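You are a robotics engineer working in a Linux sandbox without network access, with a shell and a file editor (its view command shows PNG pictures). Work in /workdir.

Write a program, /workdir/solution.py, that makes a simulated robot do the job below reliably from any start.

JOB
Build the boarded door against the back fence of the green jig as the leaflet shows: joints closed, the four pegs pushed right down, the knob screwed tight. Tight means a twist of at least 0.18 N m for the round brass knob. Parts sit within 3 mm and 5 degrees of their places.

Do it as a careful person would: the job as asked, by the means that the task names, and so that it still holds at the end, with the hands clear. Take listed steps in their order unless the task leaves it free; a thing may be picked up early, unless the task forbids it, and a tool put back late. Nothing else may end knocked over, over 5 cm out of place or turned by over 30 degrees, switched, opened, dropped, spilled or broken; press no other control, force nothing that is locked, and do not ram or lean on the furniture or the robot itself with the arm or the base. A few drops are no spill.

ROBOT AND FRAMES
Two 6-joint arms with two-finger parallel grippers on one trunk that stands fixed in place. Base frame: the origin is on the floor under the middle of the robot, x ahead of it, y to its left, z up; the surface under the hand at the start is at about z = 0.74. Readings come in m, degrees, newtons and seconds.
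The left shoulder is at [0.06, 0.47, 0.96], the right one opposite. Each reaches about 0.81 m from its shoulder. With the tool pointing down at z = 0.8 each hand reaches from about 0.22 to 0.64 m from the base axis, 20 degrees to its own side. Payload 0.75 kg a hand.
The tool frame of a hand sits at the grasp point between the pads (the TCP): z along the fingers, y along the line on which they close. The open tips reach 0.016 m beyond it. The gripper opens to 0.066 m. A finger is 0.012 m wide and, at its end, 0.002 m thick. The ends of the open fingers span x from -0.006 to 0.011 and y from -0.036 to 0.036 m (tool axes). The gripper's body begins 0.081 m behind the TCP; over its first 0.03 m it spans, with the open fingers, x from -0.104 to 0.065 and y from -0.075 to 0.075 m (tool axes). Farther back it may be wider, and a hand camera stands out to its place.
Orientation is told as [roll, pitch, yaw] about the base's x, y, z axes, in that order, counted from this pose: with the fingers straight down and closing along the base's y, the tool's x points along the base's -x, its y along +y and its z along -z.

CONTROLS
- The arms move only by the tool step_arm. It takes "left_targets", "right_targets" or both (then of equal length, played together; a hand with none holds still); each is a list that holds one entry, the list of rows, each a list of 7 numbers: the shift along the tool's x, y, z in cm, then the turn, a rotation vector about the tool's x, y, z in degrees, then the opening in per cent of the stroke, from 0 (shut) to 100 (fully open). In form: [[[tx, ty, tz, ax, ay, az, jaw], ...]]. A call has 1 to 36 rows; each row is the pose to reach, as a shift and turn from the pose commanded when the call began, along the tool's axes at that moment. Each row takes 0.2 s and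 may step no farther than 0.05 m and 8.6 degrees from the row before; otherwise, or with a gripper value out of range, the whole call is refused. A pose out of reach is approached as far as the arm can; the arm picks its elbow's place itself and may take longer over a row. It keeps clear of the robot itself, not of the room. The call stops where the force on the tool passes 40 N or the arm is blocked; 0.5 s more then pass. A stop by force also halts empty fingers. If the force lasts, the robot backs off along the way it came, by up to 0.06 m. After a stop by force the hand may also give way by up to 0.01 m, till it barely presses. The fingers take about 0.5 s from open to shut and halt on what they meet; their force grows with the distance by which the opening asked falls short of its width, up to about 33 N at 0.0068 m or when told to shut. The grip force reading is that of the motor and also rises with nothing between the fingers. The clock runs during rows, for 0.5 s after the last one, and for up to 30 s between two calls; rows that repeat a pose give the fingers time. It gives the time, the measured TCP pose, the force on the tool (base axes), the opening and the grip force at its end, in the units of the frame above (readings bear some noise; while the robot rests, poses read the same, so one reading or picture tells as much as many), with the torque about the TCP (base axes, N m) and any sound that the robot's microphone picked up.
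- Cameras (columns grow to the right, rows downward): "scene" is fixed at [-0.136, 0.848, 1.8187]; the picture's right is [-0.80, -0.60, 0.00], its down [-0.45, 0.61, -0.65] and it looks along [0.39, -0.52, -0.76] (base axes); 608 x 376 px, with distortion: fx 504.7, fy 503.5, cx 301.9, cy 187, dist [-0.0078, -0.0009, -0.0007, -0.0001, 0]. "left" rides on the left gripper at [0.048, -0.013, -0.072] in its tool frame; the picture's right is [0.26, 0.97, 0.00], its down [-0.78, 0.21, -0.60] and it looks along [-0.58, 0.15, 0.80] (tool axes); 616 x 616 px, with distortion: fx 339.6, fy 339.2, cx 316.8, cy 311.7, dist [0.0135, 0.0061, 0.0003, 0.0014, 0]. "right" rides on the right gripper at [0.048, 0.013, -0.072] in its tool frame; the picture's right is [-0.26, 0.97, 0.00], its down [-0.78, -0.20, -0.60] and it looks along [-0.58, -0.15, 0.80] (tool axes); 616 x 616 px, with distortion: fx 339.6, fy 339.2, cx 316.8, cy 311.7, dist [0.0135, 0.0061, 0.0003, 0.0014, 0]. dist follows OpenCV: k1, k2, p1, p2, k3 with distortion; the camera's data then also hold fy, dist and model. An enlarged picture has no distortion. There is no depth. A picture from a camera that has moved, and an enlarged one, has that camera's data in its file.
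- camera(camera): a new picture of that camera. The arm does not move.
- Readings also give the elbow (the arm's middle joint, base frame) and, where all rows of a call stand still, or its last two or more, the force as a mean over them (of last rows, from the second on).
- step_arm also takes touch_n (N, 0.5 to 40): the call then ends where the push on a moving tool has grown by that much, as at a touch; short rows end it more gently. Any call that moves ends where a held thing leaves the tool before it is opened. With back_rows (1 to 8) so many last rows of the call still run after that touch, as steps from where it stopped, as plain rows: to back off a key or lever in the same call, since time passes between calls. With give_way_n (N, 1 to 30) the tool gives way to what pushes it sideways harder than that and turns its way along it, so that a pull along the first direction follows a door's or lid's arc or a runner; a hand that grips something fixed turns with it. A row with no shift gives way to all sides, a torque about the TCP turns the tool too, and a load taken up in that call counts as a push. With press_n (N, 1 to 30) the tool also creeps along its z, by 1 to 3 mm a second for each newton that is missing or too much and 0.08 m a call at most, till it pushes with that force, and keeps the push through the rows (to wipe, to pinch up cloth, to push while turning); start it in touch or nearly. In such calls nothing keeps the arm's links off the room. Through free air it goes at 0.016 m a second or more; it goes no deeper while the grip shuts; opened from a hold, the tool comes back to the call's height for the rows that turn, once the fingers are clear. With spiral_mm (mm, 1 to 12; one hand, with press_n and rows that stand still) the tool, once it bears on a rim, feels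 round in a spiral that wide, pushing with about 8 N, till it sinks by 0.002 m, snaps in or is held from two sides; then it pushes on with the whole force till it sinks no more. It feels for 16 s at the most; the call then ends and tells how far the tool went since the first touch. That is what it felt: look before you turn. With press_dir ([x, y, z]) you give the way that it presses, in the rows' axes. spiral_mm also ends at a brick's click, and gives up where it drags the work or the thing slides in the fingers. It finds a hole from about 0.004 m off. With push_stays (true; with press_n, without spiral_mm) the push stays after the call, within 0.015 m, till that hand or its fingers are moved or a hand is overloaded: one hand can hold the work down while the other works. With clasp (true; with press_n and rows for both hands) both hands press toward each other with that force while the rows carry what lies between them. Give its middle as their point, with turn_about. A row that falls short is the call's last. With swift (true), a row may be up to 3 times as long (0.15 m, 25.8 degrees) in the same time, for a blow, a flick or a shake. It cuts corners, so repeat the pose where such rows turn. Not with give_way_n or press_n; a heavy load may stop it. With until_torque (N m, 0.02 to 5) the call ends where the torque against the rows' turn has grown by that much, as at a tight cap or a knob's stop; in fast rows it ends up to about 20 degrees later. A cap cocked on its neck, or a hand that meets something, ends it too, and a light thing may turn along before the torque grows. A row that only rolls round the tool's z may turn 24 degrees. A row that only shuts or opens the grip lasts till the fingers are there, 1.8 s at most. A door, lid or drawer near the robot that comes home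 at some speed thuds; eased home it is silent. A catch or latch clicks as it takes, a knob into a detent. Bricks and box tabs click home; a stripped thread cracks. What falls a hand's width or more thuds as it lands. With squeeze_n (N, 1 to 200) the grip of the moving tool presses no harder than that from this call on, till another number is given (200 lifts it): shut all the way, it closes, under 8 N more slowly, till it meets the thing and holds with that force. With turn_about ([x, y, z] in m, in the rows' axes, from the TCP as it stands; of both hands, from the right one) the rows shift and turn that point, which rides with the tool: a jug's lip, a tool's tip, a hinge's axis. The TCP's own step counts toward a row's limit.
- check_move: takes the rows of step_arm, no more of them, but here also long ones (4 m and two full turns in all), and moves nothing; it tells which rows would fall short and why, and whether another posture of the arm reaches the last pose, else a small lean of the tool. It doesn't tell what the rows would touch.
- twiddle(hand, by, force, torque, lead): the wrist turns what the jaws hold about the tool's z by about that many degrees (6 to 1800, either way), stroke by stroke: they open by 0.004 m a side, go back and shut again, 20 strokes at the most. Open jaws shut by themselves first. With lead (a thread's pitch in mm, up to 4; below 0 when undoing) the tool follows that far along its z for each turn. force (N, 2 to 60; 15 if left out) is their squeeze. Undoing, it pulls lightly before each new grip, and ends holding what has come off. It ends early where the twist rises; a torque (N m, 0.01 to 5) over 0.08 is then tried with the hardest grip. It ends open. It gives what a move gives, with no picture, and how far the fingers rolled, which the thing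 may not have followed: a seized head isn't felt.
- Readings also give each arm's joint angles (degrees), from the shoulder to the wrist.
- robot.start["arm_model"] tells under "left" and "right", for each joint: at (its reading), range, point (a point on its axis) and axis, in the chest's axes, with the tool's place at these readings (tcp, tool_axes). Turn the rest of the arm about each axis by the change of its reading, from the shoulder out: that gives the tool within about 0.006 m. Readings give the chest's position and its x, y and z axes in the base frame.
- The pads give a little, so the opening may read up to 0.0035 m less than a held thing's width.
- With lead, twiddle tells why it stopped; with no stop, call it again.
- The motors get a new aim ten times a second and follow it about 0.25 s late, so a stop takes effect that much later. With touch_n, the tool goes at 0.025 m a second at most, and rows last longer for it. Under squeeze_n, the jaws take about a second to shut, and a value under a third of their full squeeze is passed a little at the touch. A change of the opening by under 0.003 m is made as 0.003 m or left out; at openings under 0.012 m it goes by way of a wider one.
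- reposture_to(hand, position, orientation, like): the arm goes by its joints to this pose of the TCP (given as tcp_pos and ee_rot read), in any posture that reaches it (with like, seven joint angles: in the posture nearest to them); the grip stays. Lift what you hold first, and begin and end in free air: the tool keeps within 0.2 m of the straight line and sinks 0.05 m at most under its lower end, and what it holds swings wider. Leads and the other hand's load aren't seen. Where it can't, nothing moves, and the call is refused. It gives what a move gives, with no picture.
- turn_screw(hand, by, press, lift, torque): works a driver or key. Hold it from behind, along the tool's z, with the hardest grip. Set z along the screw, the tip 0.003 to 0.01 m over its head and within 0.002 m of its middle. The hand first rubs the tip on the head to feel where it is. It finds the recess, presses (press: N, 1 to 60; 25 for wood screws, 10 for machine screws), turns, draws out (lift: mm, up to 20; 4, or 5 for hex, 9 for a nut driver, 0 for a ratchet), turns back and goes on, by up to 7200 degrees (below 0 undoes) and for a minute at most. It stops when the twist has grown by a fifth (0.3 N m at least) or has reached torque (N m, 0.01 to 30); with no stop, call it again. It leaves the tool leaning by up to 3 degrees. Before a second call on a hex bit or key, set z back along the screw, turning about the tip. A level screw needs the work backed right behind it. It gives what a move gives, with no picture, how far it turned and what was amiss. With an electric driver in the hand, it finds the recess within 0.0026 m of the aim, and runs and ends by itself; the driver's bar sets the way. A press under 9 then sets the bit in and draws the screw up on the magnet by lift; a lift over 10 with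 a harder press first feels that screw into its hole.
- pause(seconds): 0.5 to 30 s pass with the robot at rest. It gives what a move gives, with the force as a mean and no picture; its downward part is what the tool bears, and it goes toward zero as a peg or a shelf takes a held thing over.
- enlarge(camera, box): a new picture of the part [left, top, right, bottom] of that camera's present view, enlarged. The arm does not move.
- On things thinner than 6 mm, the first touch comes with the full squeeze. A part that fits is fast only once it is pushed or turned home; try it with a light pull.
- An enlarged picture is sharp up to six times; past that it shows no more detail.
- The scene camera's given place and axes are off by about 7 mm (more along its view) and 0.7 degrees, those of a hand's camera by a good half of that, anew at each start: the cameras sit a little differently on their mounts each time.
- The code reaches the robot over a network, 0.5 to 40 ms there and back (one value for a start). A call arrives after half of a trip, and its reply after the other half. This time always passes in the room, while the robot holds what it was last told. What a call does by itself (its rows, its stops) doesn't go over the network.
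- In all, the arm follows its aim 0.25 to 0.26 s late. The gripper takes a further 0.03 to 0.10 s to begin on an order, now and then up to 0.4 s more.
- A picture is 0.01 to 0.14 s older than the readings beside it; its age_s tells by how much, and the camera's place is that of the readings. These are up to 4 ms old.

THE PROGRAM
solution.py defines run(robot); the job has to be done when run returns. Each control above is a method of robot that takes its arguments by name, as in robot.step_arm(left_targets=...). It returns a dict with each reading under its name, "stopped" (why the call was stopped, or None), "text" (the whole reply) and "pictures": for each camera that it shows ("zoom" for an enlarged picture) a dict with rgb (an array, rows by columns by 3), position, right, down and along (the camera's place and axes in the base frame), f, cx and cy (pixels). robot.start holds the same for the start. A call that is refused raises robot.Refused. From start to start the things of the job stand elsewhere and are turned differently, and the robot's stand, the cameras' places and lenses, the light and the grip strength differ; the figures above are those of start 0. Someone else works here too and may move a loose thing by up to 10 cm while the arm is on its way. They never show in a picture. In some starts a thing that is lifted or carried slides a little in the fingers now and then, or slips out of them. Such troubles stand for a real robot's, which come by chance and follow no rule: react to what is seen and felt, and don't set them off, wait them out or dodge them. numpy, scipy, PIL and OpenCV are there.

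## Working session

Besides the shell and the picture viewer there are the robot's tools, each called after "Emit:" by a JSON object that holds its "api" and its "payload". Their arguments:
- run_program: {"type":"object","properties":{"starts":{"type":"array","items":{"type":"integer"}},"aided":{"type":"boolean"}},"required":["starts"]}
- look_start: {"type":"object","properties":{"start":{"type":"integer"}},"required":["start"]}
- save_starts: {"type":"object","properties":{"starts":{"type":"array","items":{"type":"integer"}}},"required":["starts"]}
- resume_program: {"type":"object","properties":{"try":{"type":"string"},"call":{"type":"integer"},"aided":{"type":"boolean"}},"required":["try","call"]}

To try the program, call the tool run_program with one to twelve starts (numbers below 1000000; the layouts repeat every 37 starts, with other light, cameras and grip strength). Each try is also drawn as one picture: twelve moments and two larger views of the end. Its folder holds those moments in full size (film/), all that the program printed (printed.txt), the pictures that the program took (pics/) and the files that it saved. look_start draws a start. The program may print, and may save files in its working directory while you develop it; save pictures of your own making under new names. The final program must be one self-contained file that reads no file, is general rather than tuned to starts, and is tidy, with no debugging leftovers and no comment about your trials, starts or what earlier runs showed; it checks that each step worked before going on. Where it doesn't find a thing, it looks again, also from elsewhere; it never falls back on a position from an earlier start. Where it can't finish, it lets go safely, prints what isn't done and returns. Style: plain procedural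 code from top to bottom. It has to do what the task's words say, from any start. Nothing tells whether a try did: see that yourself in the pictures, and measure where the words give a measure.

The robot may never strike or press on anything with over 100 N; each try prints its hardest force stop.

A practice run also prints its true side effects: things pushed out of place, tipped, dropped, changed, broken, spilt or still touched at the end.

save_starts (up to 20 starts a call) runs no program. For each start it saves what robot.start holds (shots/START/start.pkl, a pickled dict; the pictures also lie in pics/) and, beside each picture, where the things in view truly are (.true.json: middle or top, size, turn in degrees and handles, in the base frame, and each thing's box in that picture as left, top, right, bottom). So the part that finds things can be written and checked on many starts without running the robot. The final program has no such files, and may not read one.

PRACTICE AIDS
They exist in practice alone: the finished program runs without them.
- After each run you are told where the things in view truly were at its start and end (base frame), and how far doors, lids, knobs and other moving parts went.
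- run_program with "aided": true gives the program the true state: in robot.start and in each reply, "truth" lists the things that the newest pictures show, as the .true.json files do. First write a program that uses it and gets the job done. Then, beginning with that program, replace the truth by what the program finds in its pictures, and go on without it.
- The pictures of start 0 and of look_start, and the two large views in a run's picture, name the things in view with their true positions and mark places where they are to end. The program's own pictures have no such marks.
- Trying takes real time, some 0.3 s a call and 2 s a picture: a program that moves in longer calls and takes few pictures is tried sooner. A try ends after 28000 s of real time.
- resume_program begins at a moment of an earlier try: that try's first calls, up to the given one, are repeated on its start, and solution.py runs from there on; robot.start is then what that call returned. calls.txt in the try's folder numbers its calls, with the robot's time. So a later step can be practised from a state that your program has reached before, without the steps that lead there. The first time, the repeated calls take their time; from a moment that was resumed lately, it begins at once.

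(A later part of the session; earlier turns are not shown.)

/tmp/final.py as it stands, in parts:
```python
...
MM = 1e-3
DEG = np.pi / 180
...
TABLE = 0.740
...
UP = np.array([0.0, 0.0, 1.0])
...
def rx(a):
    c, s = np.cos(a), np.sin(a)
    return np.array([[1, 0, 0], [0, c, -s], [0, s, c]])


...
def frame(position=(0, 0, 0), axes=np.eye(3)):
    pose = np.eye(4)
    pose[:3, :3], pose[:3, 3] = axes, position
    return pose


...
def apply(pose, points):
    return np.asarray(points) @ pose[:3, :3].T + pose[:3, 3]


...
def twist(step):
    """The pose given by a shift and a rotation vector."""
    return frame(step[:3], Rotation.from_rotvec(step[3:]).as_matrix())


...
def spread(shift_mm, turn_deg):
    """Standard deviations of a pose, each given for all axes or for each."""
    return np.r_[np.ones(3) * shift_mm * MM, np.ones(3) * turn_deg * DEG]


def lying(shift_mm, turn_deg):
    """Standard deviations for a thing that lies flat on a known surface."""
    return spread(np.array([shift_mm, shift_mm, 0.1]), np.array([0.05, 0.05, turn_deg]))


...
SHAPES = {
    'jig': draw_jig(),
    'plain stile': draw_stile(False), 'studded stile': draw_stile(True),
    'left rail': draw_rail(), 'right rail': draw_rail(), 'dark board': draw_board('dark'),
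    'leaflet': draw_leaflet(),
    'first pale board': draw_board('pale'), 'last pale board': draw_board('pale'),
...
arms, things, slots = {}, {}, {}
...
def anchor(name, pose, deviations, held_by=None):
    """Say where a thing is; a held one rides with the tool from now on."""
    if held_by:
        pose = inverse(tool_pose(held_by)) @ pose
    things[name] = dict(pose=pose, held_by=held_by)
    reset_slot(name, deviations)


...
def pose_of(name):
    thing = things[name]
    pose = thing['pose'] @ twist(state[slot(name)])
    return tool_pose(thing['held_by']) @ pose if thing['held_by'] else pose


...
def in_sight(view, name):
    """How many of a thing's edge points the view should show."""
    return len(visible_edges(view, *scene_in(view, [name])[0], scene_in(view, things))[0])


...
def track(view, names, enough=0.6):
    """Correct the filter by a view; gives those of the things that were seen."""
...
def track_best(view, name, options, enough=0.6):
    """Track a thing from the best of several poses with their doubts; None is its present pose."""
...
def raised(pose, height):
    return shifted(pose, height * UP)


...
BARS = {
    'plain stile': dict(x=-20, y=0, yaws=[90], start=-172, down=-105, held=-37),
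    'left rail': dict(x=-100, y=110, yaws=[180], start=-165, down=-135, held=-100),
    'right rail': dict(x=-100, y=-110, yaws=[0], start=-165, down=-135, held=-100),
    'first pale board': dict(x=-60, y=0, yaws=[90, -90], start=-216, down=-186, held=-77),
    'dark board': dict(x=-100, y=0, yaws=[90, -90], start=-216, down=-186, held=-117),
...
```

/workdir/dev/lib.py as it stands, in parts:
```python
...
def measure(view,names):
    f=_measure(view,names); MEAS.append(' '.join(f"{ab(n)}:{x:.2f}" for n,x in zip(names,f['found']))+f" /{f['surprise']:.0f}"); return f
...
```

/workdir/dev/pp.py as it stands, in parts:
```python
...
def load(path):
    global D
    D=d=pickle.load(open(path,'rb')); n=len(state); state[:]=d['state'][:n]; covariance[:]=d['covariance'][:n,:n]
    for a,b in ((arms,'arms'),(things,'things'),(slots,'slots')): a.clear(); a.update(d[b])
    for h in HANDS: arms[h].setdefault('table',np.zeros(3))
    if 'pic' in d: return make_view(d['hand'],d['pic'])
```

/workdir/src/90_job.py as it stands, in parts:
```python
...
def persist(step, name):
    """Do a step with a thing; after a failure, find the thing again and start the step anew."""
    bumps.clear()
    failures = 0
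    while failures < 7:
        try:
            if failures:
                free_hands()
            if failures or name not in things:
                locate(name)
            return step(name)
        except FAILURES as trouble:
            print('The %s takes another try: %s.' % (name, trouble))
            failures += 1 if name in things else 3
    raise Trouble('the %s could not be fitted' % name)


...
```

```bash
cd /workdir; cat sh.py; awk '/===== right rail/{f=1} f' runs/035_start42/trace.txt | cut -c1-170 | head -150
```

```text
import sys,cv2,numpy as np,glob
d=glob.glob('/workdir/runs/%s_*'%sys.argv[1])[0] if '_' not in sys.argv[1] else '/workdir/runs/'+sys.argv[1]
ims=[]
for a in sys.argv[2:]:
    if a[0]=='r':
        import pickle; im=pickle.load(open('%s/look%04d.pkl'%(d,int(a[1:])),'rb'))['pic']['rgb'][::-1,::-1,::-1]; im=cv2.resize(im,(801,801),interpolation=cv2.INTER_CUBIC)
    else: im=cv2.imread('%s/o%04d.jpg'%(d,int(a)))
    cv2.putText(im,a,(5,25),0,.8,(0,255,255),2); ims.append(im)
n=len(ims); cols=n if n<=3 else (2 if n==4 else 3 if n<=6 else 4); s=min(801,1600//cols)
ims=[cv2.resize(i,(s,s),interpolation=cv2.INTER_AREA) for i in ims]; ims+=[np.zeros_like(ims[0])]*(-n%cols)
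cv2.imwrite('/tmp/s.png',np.vstack([np.hstack(ims[i:i+cols]) for i in range(0,len(ims),cols)]))
c250 t549 ===== right rail
c250 t549 # grip right rail 0.8
c254 t561 glide right [ 455.8 -184.2  806.8] miss [-0.5  0.1 -0.4] 0.2 F [0.6 0.5 2.1] o 66.0
c256 t562   v256 ss:0.86 l:0.83 lpb:0.66 kb:0.84 k:0.92 r:0.91 /9
c256 t562     err ss(4.9,0.6) lpb(5.6,-3.6) kb(5.4,0.4) k(5.7,0.5) r(5.3,0.0)
c256 t562   v256 rr:0.92 /1
c257 t564 glide right [ 455.6 -184.2  781.8] miss [-0.1 -0.5  0.2] 0.3 F [0.9 0.9 2.3] o 58.1
c258 t566 glide right [ 455.6 -184.2  761.8] miss [1.6 0.8 0.7] 0.2 F [-4.5 -3.2  2. ] o 58.1
c261 t570 glide right [ 457.7 -182.5  826.4] miss [-0.9 -1.  -2.5] 0.5 F [ 0.7  0.8 -3.9] o 39.1
c263 t578 STOP stopped in row 15 (right hand): the held thing left the tool; the commanded pose is now the measured one
c266 t583 glide right [340.   -6.3 865.9] miss [ 1.5  4.2 12.8] 1.1 F [ 0.   1.7 -3.7] o 48.0
c271 t594 glide left [ 298.7  460.4 1039.9] miss [-0.4 -0.7 -0.8] 0.4 F [ 0.1  1.3 -2.8] o 66.0
c276 t603   v276 j:0.53 /1
c280 t615   v280 j:0.73 /1
c282 t619   v282 j:0.81 /1
c284 t625   v284 j:0.89 ps:0.93 ss:0.67 lr:0.86 /3
c284 t625     err ps(5.2,1.2) ss(4.9,0.5) lr(4.4,0.6)
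c284 t625   v284 rr:0.43 /11
c284 t625   v284 rr:0.79 /9
c288 t639   v288 rr:0.66 /5
c288 t639     err rr(4.8,-0.9)
c288 t639 # propped right rail 15.3 28.5
c290 t644   v290 rr:0.44 /5
c293 t653   v293 rr:0.50 /7
c297 t665   v297 rr:0.49 /7
c302 t680   v302 rr:0.59 /26
c302 t680 # side right rail 0.0 3
c302 t680 # grip right rail 1.0
c307 t693   v307 j:0.72 ps:0.92 ss:0.92 l:0.69 /6
c307 t693     err ps(5.2,1.3) ss(4.9,0.4)
c307 t693   v307 rr:0.63 /3
c307 t693   v307 rr:0.64 /1
c307 t693   v307 rr:0.66 /0
c308 t696 glide right [452.4 -47.3 806.6] miss [-0.2 -1.1 -1.9] 0.3 F [-1.7 -3.4  1.8] o 58.1
c309 t697 glide right [452.4 -47.3 806.6] miss [0.2 0.9 0.5] 0.1 F [ 2.6  1.7 -3.1] o 58.1
c310 t698 glide right [452.4 -47.3 786.6] miss [-2.3 -0.8 -3. ] 0.4 F [-5.3 -4.7  2. ] o 58.1
c311 t699 glide right [452.4 -47.3 786.6] miss [0.4 0.3 0.1] 0.3 F [ 2.8  3.1 -1.1] o 58.1
c316 t706 glide right [453.4 -46.6 827.4] miss [-0.3  0.3  1.6] 0.2 F [ 2.9  2.  -3.8] o 25.2
c320 t714 glide left [ 297.8  459.9 1039.3] miss [ 0.8 -0.1  1.1] 0.2 F [ 0.1 -0.7 -4.5] o 66.0
c326 t724   v326 j:0.77 /1
c329 t734   v329 j:0.86 /1
c331 t738   v331 j:0.62 /1
c333 t743   v333 j:0.41 ps:0.94 ss:0.23 l:0.71 kb:0.81 r:0.96 /33
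c333 t743   v333 j:0.41 ps:0.94 l:0.73 kb:0.81 r:0.96 /33
c333 t743   v333 ps:0.93 l:0.75 kb:0.80 r:0.96 /33
c333 t743     err ps(5.2,1.3) kb(5.5,0.4) r(5.4,-0.0)
c333 t743   v333 rr:0.50 /17
c333 t743   v333 rr:0.32 /13
c336 t753   v336 j:0.52 ps:0.97 ss:0.23 l:0.82 kb:0.70 r:0.87 /8
c336 t753   v336 j:0.51 ps:0.97 l:0.82 kb:0.71 r:0.87 /9
c336 t753   v336 ps:0.88 l:0.82 kb:0.71 r:0.87 /7
c336 t753     err ps(5.1,1.3) kb(5.5,0.4) r(5.3,-0.1)
c336 t753   v336 rr:0.45 /5
c336 t753   v336 rr:0.38 /14
c338 t759   v338 j:0.59 ps:0.87 ss:0.20 l:0.38 kb:0.93 k:0.78 r:0.98 /8
c338 t759   v338 j:0.64 ps:0.87 l:0.38 kb:0.93 k:0.78 r:0.98 /8
c338 t759   v338 j:0.59 ps:0.87 kb:0.93 k:0.75 r:0.98 /6
c338 t759   v338 ps:0.88 kb:0.94 k:0.83 r:0.98 /7
c338 t759     err ps(5.1,1.3) kb(5.5,0.4) k(5.8,0.5) r(5.3,-0.0)
c338 t759   v338 rr:0.32 /39
c338 t759   v338 rr:0.49 /26
c342 t772   v342 j:0.61 ps:0.89 ss:0.24 lr:0.80 l:0.09 kb:0.89 r:0.90 p2:0.96 /20
c342 t772   v342 j:0.67 ps:0.91 ss:0.24 lr:0.88 kb:0.90 r:0.90 p2:0.96 /8
c342 t772   v342 j:0.68 ps:0.90 lr:0.88 kb:0.90 r:0.90 p2:0.96 /8
c342 t772     err ps(5.1,1.3) lr(4.3,0.7) kb(5.6,0.5) r(5.4,-0.0) p2(4.0,1.0)
c342 t772   v342 rr:0.37 /11
c342 t772   v342 rr:0.34 /9
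c344 t778   v344 j:0.85 ps:0.92 ss:0.28 lr:0.92 db:0.86 fpb:0.89 pb:0.92 p4:0.81 /6
c344 t778   v344 j:0.84 ps:0.92 lr:0.92 db:0.86 fpb:0.89 pb:0.92 p4:0.81 /6
c344 t778     err ps(4.9,1.4) lr(4.2,0.7) db(1.6,2.1) fpb(2.5,0.5) pb(2.8,1.2) p4(2.3,1.1)
c344 t778   v344 rr:0.36 /3
c344 t778   v344 rr:0.35 /7
c347 t787   v347 j:0.69 ps:0.88 ss:0.22 kb:0.67 /3
c347 t787   v347 j:0.69 ps:0.89 kb:0.68 /3
c347 t787     err ps(4.9,1.3) kb(5.6,0.5)
c347 t787   v347 rr:0.32 /10
c347 t787   v347 rr:0.35 /8
c351 t801   v351 j:0.97 /1
c354 t807   v354 j:0.74 /1
c356 t810   v356 j:0.81 /0
c358 t814   v358 j:0.80 /0
c360 t820   v360 j:0.64 ps:0.94 ss:0.24 lr:0.86 l:0.22 kb:0.86 r:0.87 /4
c360 t820   v360 j:0.64 ps:0.95 ss:0.25 lr:0.86 kb:0.86 r:0.85 /2
c360 t820   v360 j:0.64 ps:0.95 lr:0.87 kb:0.86 r:0.88 /2
c360 t820     err ps(4.9,1.3) lr(4.2,0.7) kb(5.6,0.5) r(5.4,-0.0)
c360 t820   v360 rr:0.37 /2
c360 t820   v360 rr:0.42 /5
c363 t831   v363 j:0.87 ps:0.94 ss:0.27 lr:0.87 /1
c363 t831   v363 j:0.87 ps:0.94 lr:0.87 /1
c363 t831     err ps(4.9,1.3) lr(4.2,0.7)
c363 t831   v363 rr:0.36 /12
c363 t831   v363 rr:0.44 /7
c365 t835   v365 j:0.84 ps:0.72 ss:0.20 l:0.90 kb:0.64 r:0.35 /9
c365 t835   v365 j:0.82 ps:0.70 l:0.90 kb:0.64 r:0.32 /9
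c365 t835   v365 j:0.83 ps:0.70 l:0.90 kb:0.64 /9
c365 t835     err ps(5.0,1.3) kb(5.6,0.5)
c365 t835   v365 rr:0.35 /4
c365 t835   v365 rr:0.32 /4
c367 t840   v367 j:0.68 ps:0.93 ss:0.27 l:0.82 kb:0.68 r:0.85 /2
c367 t840   v367 j:0.68 ps:0.93 l:0.82 kb:0.68 r:0.85 /3
c367 t840     err ps(4.9,1.3) kb(5.6,0.5) r(5.4,-0.0)
c367 t840   v367 rr:0.29 /4
c367 t840   v367 rr:0.37 /4
c372 t857   v372 j:0.89 /0
c375 t864   v375 j:0.83 /0
c377 t869   v377 j:0.98 /0
c379 t872   v379 j:0.64 /1
c382 t878   v382 j:0.93 /0
c384 t884   v384 j:0.93 /0
c389 t898   v389 j:0.74 /0
c391 t902   v391 j:0.73 /1
c394 t911   v394 j:0.77 ps:0.93 ss:0.17 l:0.90 kb:0.33 /25
c394 t911   v394 j:0.77 ps:0.92 l:0.90 kb:0.34 /26
c394 t911   v394 j:0.80 ps:0.93 l:0.90 /25
c394 t911     err ps(4.9,1.3)
c394 t911   v394 rr:0.70 /7
c394 t911   v394 rr:0.42 /37
c396 t916   v396 rr:0.61 /2
c396 t916     err rr(4.6,-2.4)
c396 t916 # side right rail -96.2 1
c396 t916 # grip right rail 10.3
c398 t943 glide right [334.4   8.9 858.6] miss [-0.3 -0.6 -1. ] 0.3 F [ 0.   1.1 -3.7] o 66.0
c402 t952 glide left [ 298.6  462.  1040.7] miss [ 0.   0.4 -0.1] 0.2 F [ 0.4  0.2 -3.2] o 66.0
c407 t963   v407 j:0.80 /1
c407 t963   v407 rr:0.69 /2
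c407 t963   v407 rr:0.69 /0
c409 t967   v409 j:0.64 /0
c412 t977   v412 j:0.78 /0
c415 t984   v415 j:0.97 /1
c417 t988   v417 j:0.93 ps:0.92 ss:0.21 l:0.51 kb:0.97 k:0.98 r:0.98 /9
c417 t988   v417 j:0.93 ps:0.93 l:0.51 kb:0.97 k:0.98 r:0.98 /10
c417 t988   v417 j:0.93 ps:0.94 kb:0.97 k:0.98 r:0.98 /3
c417 t988     err ps(4.9,1.4) k(6.0,0.6) r(5.5,0.1)
c417 t988   v417 rr:0.39 /20
c417 t988   v417 rr:0.35 /6
c420 t1000   v420 j:0.76 ss:0.30 /0
c420 t1000   v420 j:0.76 /0
c420 t1000   v420 rr:0.42 /27
c420 t1000   v420 rr:0.45 /33
c422 t1004   v422 j:0.86 ps:0.89 ss:0.27 l:0.62 lpb:0.86 kb:0.83 k:0.98 r:0.89 /22
c422 t1004   v422 j:0.86 ps:0.89 l:0.62 lpb:0.86 kb:0.82 k:0.98 r:0.89 /22
c422 t1004     err ps(4.9,1.3) lpb(6.1,-2.5) kb(5.6,0.4) k(5.9,0.5) r(5.4,-0.1)
c422 t1004   v422 rr:0.45 /10
c422 t1004   v422 rr:0.54 /13
c426 t1018   v426 j:0.25 ps:0.89 ss:0.24 lr:0.91 l:0.83 kb:0.71 r:0.84 /32
c426 t1018   v426 j:0.25 ps:0.89 lr:0.91 l:0.83 kb:0.71 r:0.84 /30
c426 t1018   v426 ps:0.89 lr:0.91 l:0.86 kb:0.70 r:0.84 /30
c426 t1018     err ps(4.9,1.2) lr(4.1,0.6) kb(5.6,0.4) r(5.4,-0.1)
c426 t1018   v426 rr:0.51 /22
c426 t1018   v426 rr:0.63 /15
```

```bash
cd /workdir; python3 sh.py 035_start42 284 288 307 333 394 407
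```

```text
(no output)
```

View /tmp/s.png

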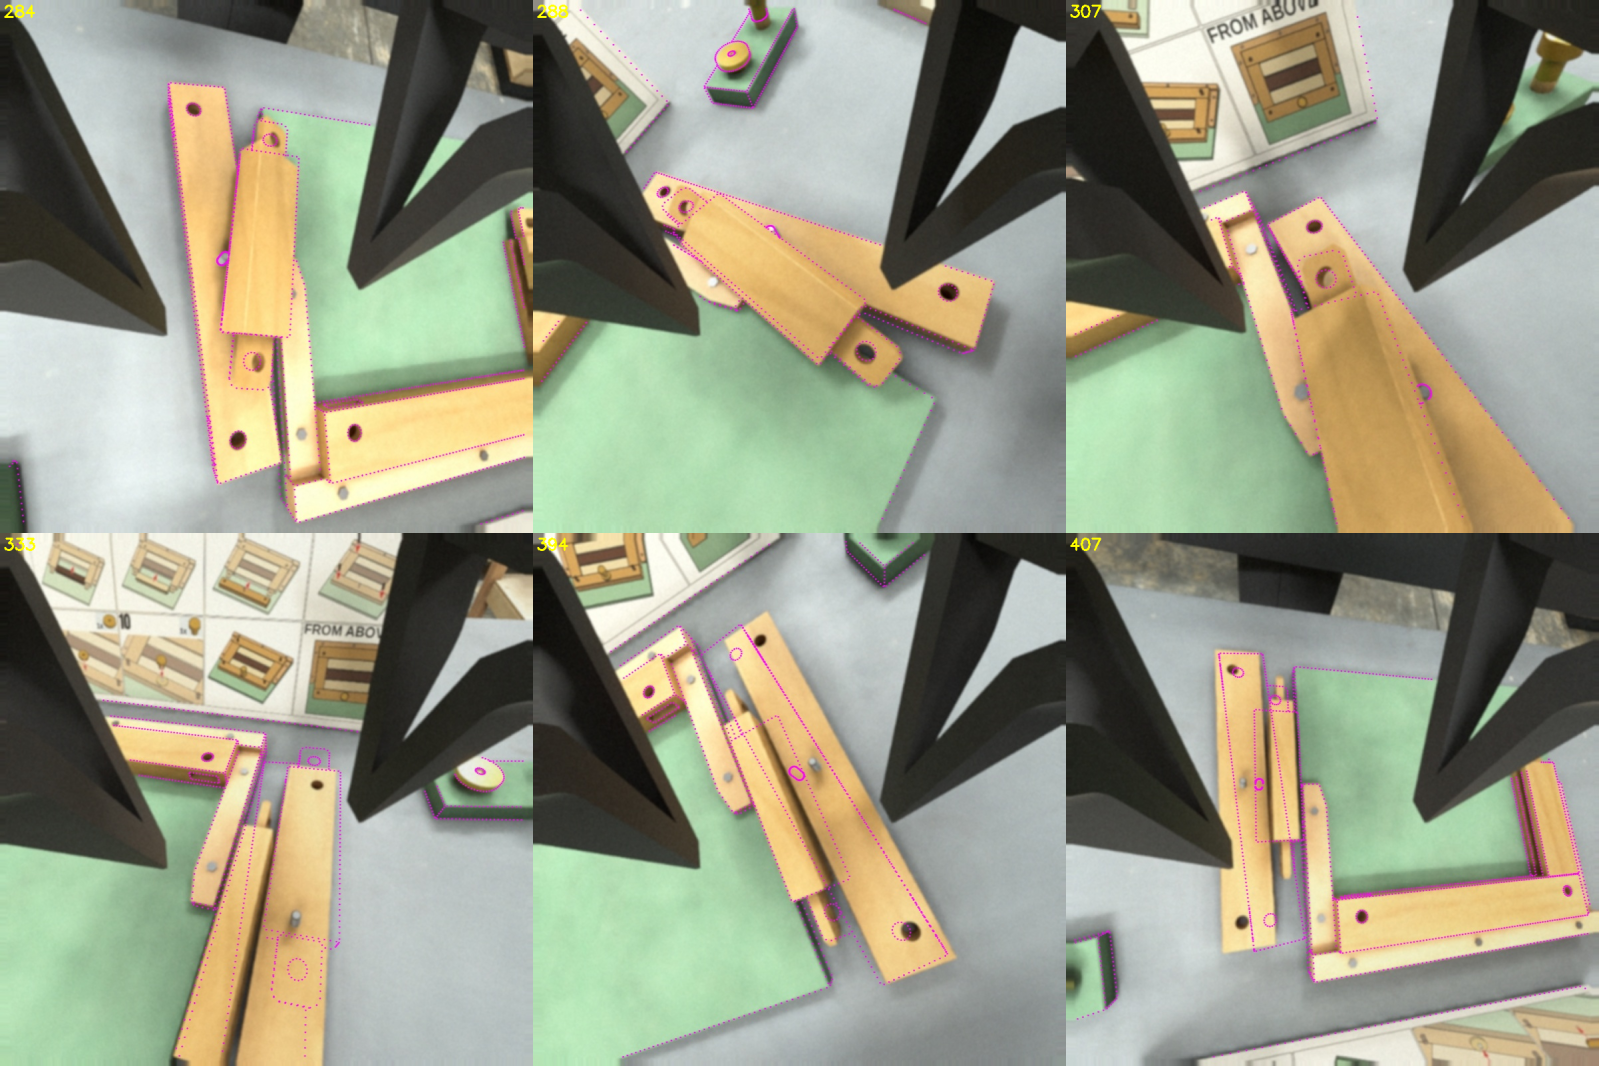

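```bash
cd /workdir; for d in runs/02[5-9]_* runs/03*; do if grep -q "left the tool" $d/printed.txt 2>/dev/null; then echo "$d: $(grep -h 'another try\|built\|Stopped' $d/printed.txt | sed 's/takes another try//; s/stopped in row.*left the tool.*/SLIP/; s/The //' | tr '\n' '|' | cut -c1-330)"; fi; done; ls dev; grep -l DROP dev/x*.py; du -sh runs; df -h /workdir | tail -1
```

```text
runs/027_start15: right rail : the right rail is not seen in the hand.|knob : the right arm stopped: SLIP|door is built.|
runs/028_start1: right rail : the right arm stopped: SLIP|door is built.|
runs/028_start10: knob : the right arm stopped: SLIP|knob : the knob cannot be found.|knob : the knob cannot be found.|Stopped, because the knob could not be fitted.  Not fitted: knob.|
runs/028_start8: first pale board : the first pale board does not go home.|knob : the right arm stopped: SLIP|knob : the knob cannot be found.|knob : no way to look there.|knob : no way to look there.|Stopped, because the knob could not be fitted.  Not fitted: knob.|
runs/030_start10: first pale board : the first pale board is not there.|dark board : the left arm stopped: SLIP|door is built.|
runs/030_start15: right rail : the right arm stopped: SLIP|knob : something is in the way of the right hand.|door is built.|
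runs/030_start18: left rail : the left arm stopped: SLIP|door is built.|
runs/033_start3: left rail : the left arm stopped: SLIP|dark board : the left arm stopped: SLIP|peg 2 : dropped.|peg 2 : something is in the way of the left hand.|peg 2 : the left arm stopped: stopped in row 4 (left hand): the force on the tool passed its limit at 40 N (the readings are from after the stop); the commanded pose is now the measure
runs/033_start4: peg 1 : dropped.|peg 1 : something is in the way of the left hand.|peg 1 : something is in the way of the left hand.|peg 1 : something is in the way of the left hand.|peg 1 : the left arm stopped: stopped in row 1 (left hand): the force on the tool passed its limit at 51 N (the readings are from after the stop); the commanded po
runs/033_start6: first pale board : the left arm stopped: SLIP|peg 1 : dropped.|peg 1 : no way to move the peg 1.|peg 1 : no way to move the peg 1.|peg 1 : no way to move the peg 1.|peg 1 : no way to move the peg 1.|peg 1 : no way to move the peg 1.|peg 1 : no way to move the peg 1.|peg 4 : dropped.|peg 4 : something is in the way of the right h
runs/034_start3: studded stile : the right arm stopped: SLIP|peg 1 : dropped.|peg 3 : dropped.|knob : dropped.|door is built.|
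runs/034_start6: last pale board : the right arm stopped: SLIP|peg 1 : dropped.|peg 1 : the peg 1 cannot be found.|peg 4 : dropped.|knob : dropped.|door is built.|
runs/034_start9: plain stile : the left arm stopped: stopped in row 14 (left hand): the force on the tool passed its limit at 40 N (the readings are from after the stop); the commanded pose is now the measured one.|peg 1 : dropped.|peg 3 : the peg 3 is not there.|peg 3 : the peg 3 cannot be found.|peg 3 : the peg 3 cannot be found.|peg 4 : dropp
runs/035_start12: dark board : the dark board is not where it was put.|rose : the right arm stopped: SLIP|door is built.|
runs/035_start42: right rail : the right arm stopped: SLIP|right rail : the fingers missed the right rail.|right rail : there is no room for the right rail.|right rail : the right rail cannot be found.|right rail : the right rail cannot be found.|Stopped, because the right rail could not be fitted.  Not fitted: right rail, first pale board, dark 
a2.py
a3.py
a4.py
a5.py
a6.py
a7.py
a8.py
b1.py
ba.pkl
base0.py
c1.py
c10.py
c11.py
c2.py
c3.py
c4.py
c5.py
c6.py
c7.py
c8.py
c9.py
e1.py
e2.py
e3.py
e4.py
fitdim.py
g1.py
g2.py
g3.py
g4.py
g5.py
h1.py
h2.py
h3.py
h4.py
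h5.py
h6.py
h7.py
j1.py
j2.py
j3.py
jigs.pkl
k1.py
k2.py
kin0.py
l2.py
l3.py
l4.py
lay.py
layouts.pkl
lib.py
pp.py
sd.py
sheet.py
t1.py
t2.py
t3.py
t4.py
t5.py
t6.py
t7.py
t8.py
v1.py
vis0.py
wrap.py
x1.py
x2.py
x3.py
x4.py
x5.py
x6.py
x7.py
x8.py
x9.py
dev/x9.py
16G	runs
/dev/vda        252G   18G   64G  22% /
```

```bash
cd /workdir; cat dev/pp.py; cat > /tmp/a.py <<'EOF'
exec(open('/workdir/dev/pp.py').read())
for n in (284,307,333,407):
    D=pickle.load(open('/workdir/runs/035_start42/look%04d.pkl'%n,'rb'))
    for t in D['seen']:
        if t['name'] in('door rail','studded stile') and t['centre'][1]<0.05: print(n,t)
    load('/workdir/runs/035_start42/look%04d.pkl'%n)
    if 'right rail' in things: print(pose_of('right rail').round(3))
EOF
OMP_NUM_THREADS=1 python3 /tmp/a.py; cat runs/035_start42/calls.txt | sed -n '255,270p;305,316p' | cut -c1-200
```

```text
exec(open('/workdir/dev/lib.py').read())
def load(path):
    global D
    D=d=pickle.load(open(path,'rb')); n=len(state); state[:]=d['state'][:n]; covariance[:]=d['covariance'][:n,:n]
    for a,b in ((arms,'arms'),(things,'things'),(slots,'slots')): a.clear(); a.update(d[b])
    for h in HANDS: arms[h].setdefault('table',np.zeros(3))
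    if 'pic' in d: return make_view(d['hand'],d['pic'])
284 {'name': 'studded stile', 'centre': [0.407, -0.065, 0.758], 'size': [0.26, 0.04, 0.035], 'yaw': -174.0, 'tilt': 0, 'foot_top_z': [0.74, 0.775]}
284 {'name': 'door rail', 'centre': [0.396, -0.039, 0.773], 'size': [0.04, 0.18, 0.02], 'yaw': 79.0, 'tilt': 30, 'foot_top_z': [0.75, 0.797]}
[[-1.   -0.05  0.    0.4 ]
 [ 0.05 -1.    0.   -0.03]
 [ 0.    0.    1.    0.74]
 [ 0.    0.    0.    1.  ]]
307 {'name': 'studded stile', 'centre': [0.407, -0.065, 0.758], 'size': [0.26, 0.04, 0.035], 'yaw': -174.0, 'tilt': 0, 'foot_top_z': [0.74, 0.775]}
307 {'name': 'door rail', 'centre': [0.396, -0.039, 0.773], 'size': [0.04, 0.18, 0.02], 'yaw': 79.0, 'tilt': 30, 'foot_top_z': [0.75, 0.797]}
[[-0.99 -0.14 -0.08  0.4 ]
 [ 0.15 -0.97 -0.17 -0.04]
 [-0.05 -0.18  0.98  0.76]
 [ 0.    0.    0.    1.  ]]
333 {'name': 'studded stile', 'centre': [0.406, -0.078, 0.758], 'size': [0.26, 0.04, 0.035], 'yaw': -178.0, 'tilt': 0, 'foot_top_z': [0.74, 0.775]}
333 {'name': 'door rail', 'centre': [0.395, -0.045, 0.76], 'size': [0.04, 0.18, 0.02], 'yaw': -94.0, 'tilt': 90, 'foot_top_z': [0.74, 0.78]}
[[ 1.   -0.05  0.    0.46]
 [ 0.05  1.    0.   -0.08]
 [ 0.    0.    1.    0.76]
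 [ 0.    0.    0.    1.  ]]
407 {'name': 'studded stile', 'centre': [0.406, -0.078, 0.758], 'size': [0.26, 0.04, 0.035], 'yaw': -178.0, 'tilt': 0, 'foot_top_z': [0.74, 0.775]}
407 {'name': 'door rail', 'centre': [0.395, -0.045, 0.76], 'size': [0.04, 0.18, 0.02], 'yaw': -94.0, 'tilt': 90, 'foot_top_z': [0.74, 0.78]}
[[-1.   -0.    0.    0.4 ]
 [ 0.   -1.   -0.   -0.05]
 [ 0.   -0.    1.    0.74]
 [ 0.    0.    0.    1.  ]]
255 561.8 s step_arm
256 561.8 s camera
257 564.2 s step_arm
258 565.7 s step_arm
259 566.8 s step_arm
260 567.8 s pause
261 569.7 s step_arm
262 574.3 s step_arm
263 578.1 s step_arm
264 579.6 s pause
265 581.1 s step_arm
266 583.1 s step_arm
267 587.6 s step_arm
268 590.3 s step_arm
269 591.1 s reposture_to
270 592.6 s pause
305 691.9 s step_arm
306 693.0 s step_arm
307 693.0 s camera
308 695.7 s step_arm
309 696.6 s step_arm
310 698.1 s step_arm
311 699.2 s step_arm
312 700.5 s step_arm
313 701.5 s pause
314 703.0 s pause
315 704.1 s step_arm
316 706.1 s step_arm
```

```bash
cd /workdir; cat dev/lib.py | head -20; cat > dev/m1.py <<'EOF'
exec(open('/workdir/dev/pp.py').read())
import time
def opts(name, guess):
    half = SHAPES[name]['size'][2] / 2 * UP
    return [(0.0, guess, lying(5, 2.5), 'flat')] + [(0.0, raised(guess @ frame(half, rx(roll * DEG)) @ frame(-half), rise * MM), spread(7, np.array([9, 5, 5])), roll)
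            for roll, rise in ((0, 6), (0, 20), (22, 18), (-22, 18), (48, 16), (-48, 16), (90, 10), (-90, 10))]
def test(run, ns, name, guess, fix=None):
    options = None
    for k, n in enumerate(ns):
        v = load('/workdir/runs/%s/look%04d.pkl' % (run, n)); things.pop(name, None)
        others = list(things); seen = track(v, others)
        for o in others:
            if o in BARS and o not in seen and in_sight(v, o) >= 60 and pose_of(o)[2,3] < TABLE+3*MM: print('  re', o, track_best(v, o, [(None, lying(5, 4)), (None, lying(14, 9))], 0.75))
        options = options or opts(name, guess); fitted = []; t0 = time.process_time()
        for score, pose, doubt, tag in options:
            anchor(name, pose, doubt)
            if in_sight(v, name) < 20: continue
            f = measure(v, [name]); fitted.append((score + f['found'][0] - 0.003 * f['surprise'], pose @ twist(f['step']), doubt * (0.4 if k == 0 else 1), tag))
        options = sorted(fitted, key=lambda o: -o[0])[:6]
        print(n, '%.1fs' % (time.process_time() - t0), ' | '.join('%s %.2f t%.0f z%.0f y%.0f' % (o[3], o[0] / (k + 1), np.arctan2(o[1][2, 1], o[1][2, 2]) / DEG, apply(o[1], [0, 0, .01])[2] / MM, apply(o[1], [0, 0, .01])[1] / MM) for o in options))
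if __name__ == '__main__':
    v = load('/workdir/runs/035_start42/look0284.pkl'); g = pose_of('right rail')
    test('035_start42', [284, 288, 290], 'right rail', g)
    test('035_start42', [293, 297, 302], 'right rail', g)
    test('035_start42', [307, 290, 297], 'right rail', g)
    v = load('/workdir/runs/035_start42/look0407.pkl'); g = pose_of('right rail')
    test('035_start42', [394, 396, 407], 'right rail', g)
    test('035_start42', [407, 333, 336], 'right rail', g)
EOF
OMP_NUM_THREADS=1 python3 dev/m1.py
```

```text
import glob,pickle,sys,time,os
for _f in sorted(glob.glob('/workdir/src/*.py')): exec(compile(open(_f).read(),_f,'exec'))
np.set_printoptions(precision=2,suppress=True,linewidth=170)
def overlay(view,names=None,scale=1.5,mask=True):
    im=cv2.resize(view['rgb'].clip(0,255).astype(np.uint8),None,fx=scale,fy=scale,interpolation=cv2.INTER_CUBIC)
    for n in names or things:
        C=inverse(camera_of(view))@pose_of(n)
        _,px,_,_=visible_edges(view,SHAPES[n],C,scene_in(view,things))
        for u,v in (px+.5)*scale-.5: cv2.circle(im,(int(u*16),int(v*16)),10,(255,0,255),-1,cv2.LINE_AA,4)
    if mask:
        cs,_=cv2.findContours(cv2.resize(view['clear'],None,fx=scale,fy=scale).astype(np.uint8),cv2.RETR_LIST,cv2.CHAIN_APPROX_NONE); cv2.drawContours(im,cs,-1,(0,255,255),1)
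    return im[::-1,::-1]
def sheet(ims,cols,out,size=None):
    ims=[cv2.resize(np.ascontiguousarray(i),(size,size*i.shape[0]//i.shape[1]),interpolation=cv2.INTER_AREA) if size else i for i in ims]
    ims+= [np.zeros_like(ims[0])]*(-len(ims)%cols)
    cv2.imwrite(out,np.vstack([np.hstack(ims[i:i+cols]) for i in range(0,len(ims),cols)])[...,::-1])
def reset():
    state[:]=0; covariance[:]=0; arms.clear(); things.clear(); slots.clear()
def truth_poses(truth):
    out={}; pegs=list(PEGS)
284 2.8s 48 0.83 t32 z774 y-39 | -22 0.79 t-10 z771 y-40 | 0 0.78 t-10 z771 y-40 | 0 0.77 t-10 z771 y-40 | 22 0.77 t-10 z771 y-40 | -48 0.69 t-55 z758 y-35
288 1.4s 48 0.80 t32 z773 y-39 | -22 0.74 t-4 z778 y-37 | 0 0.73 t-4 z779 y-37 | 22 0.73 t-4 z779 y-37 | 0 0.73 t-4 z779 y-37 | -48 0.64 t-54 z763 y-37
290 1.3s 48 0.80 t30 z774 y-39 | 0 0.66 t-14 z770 y-48 | -48 0.65 t-52 z763 y-37 | -22 0.65 t8 z769 y-42 | 22 0.63 t5 z780 y-36 | 0 0.62 t8 z782 y-38
  re studded stile False
293 2.5s 22 0.92 t29 z773 y-40 | 48 0.91 t29 z773 y-40 | -48 0.69 t-43 z764 y-42 | -90 0.66 t-67 z769 y-51 | -22 0.65 t-31 z767 y-40 | 0 0.62 t-38 z765 y-43
297 1.4s 48 0.85 t30 z773 y-38 | 22 0.84 t30 z775 y-40 | -90 0.68 t-59 z769 y-49 | -48 0.67 t-44 z763 y-41 | -22 0.66 t-32 z761 y-41 | 0 0.60 t-39 z762 y-40
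  re studded stile False
302 1.4s 48 0.87 t29 z773 y-40 | 22 0.86 t29 z773 y-40 | -90 0.70 t-59 z772 y-50 | -48 0.69 t-46 z764 y-40 | -22 0.66 t-46 z762 y-42 | 0 0.63 t-46 z763 y-41
307 2.1s 48 0.79 t31 z772 y-39 | 22 0.76 t27 z758 y-38 | 90 0.69 t91 z763 y-56 | 0 0.68 t16 z755 y-38 | flat 0.68 t-0 z750 y-36 | -48 0.64 t-45 z756 y-37
290 1.3s 48 0.80 t30 z774 y-39 | 22 0.73 t28 z768 y-33 | 90 0.68 t99 z770 y-50 | -48 0.66 t-40 z759 y-35 | 0 0.61 t16 z763 y-31 | flat 0.49 t0 z750 y-22
297 1.2s 48 0.79 t30 z774 y-40 | 22 0.74 t29 z769 y-33 | -48 0.64 t-41 z756 y-32 | 90 0.62 t112 z769 y-50 | 0 0.60 t28 z768 y-31 | flat 0.48 t0 z750 y-18
  re studded stile True
394 2.8s -90 0.84 t-90 z760 y-44 | 48 0.68 t51 z766 y-46 | 90 0.68 t84 z755 y-41 | 0 0.62 t31 z739 y-37 | -22 0.61 t-20 z766 y-51 | 22 0.60 t51 z769 y-47
  re studded stile False
396 1.3s -90 0.85 t-91 z761 y-44 | 90 0.71 t89 z760 y-44 | 48 0.64 t51 z770 y-54 | 22 0.60 t51 z770 y-54 | -22 0.57 t-12 z771 y-56 | 0 0.53 t31 z743 y-46
  re studded stile True
407 1.3s -90 0.88 t-94 z761 y-43 | 90 0.76 t86 z762 y-43 | 48 0.66 t52 z770 y-51 | -22 0.63 t-9 z769 y-53 | 22 0.62 t52 z771 y-51 | 0 0.58 t27 z742 y-50
  re studded stile True
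407 2.5s -90 0.93 t-94 z763 y-43 | 90 0.86 t86 z763 y-43 | -22 0.74 t-9 z766 y-52 | 48 0.68 t59 z756 y-47 | flat 0.66 t-0 z750 y-51 | 22 0.62 t54 z761 y-46
  re studded stile True
333 1.3s -90 0.89 t-94 z761 y-43 | 90 0.78 t84 z772 y-45 | -22 0.70 t-10 z766 y-52 | flat 0.63 t-0 z750 y-49 | 48 0.61 t58 z755 y-45 | 22 0.60 t53 z758 y-44
  re studded stile True
336 1.4s -90 0.89 t-91 z760 y-44 | 90 0.73 t89 z762 y-45 | -22 0.63 t-7 z759 y-49 | flat 0.58 t0 z750 y-44 | 48 0.56 t47 z759 y-42 | 22 0.56 t46 z760 y-41
```

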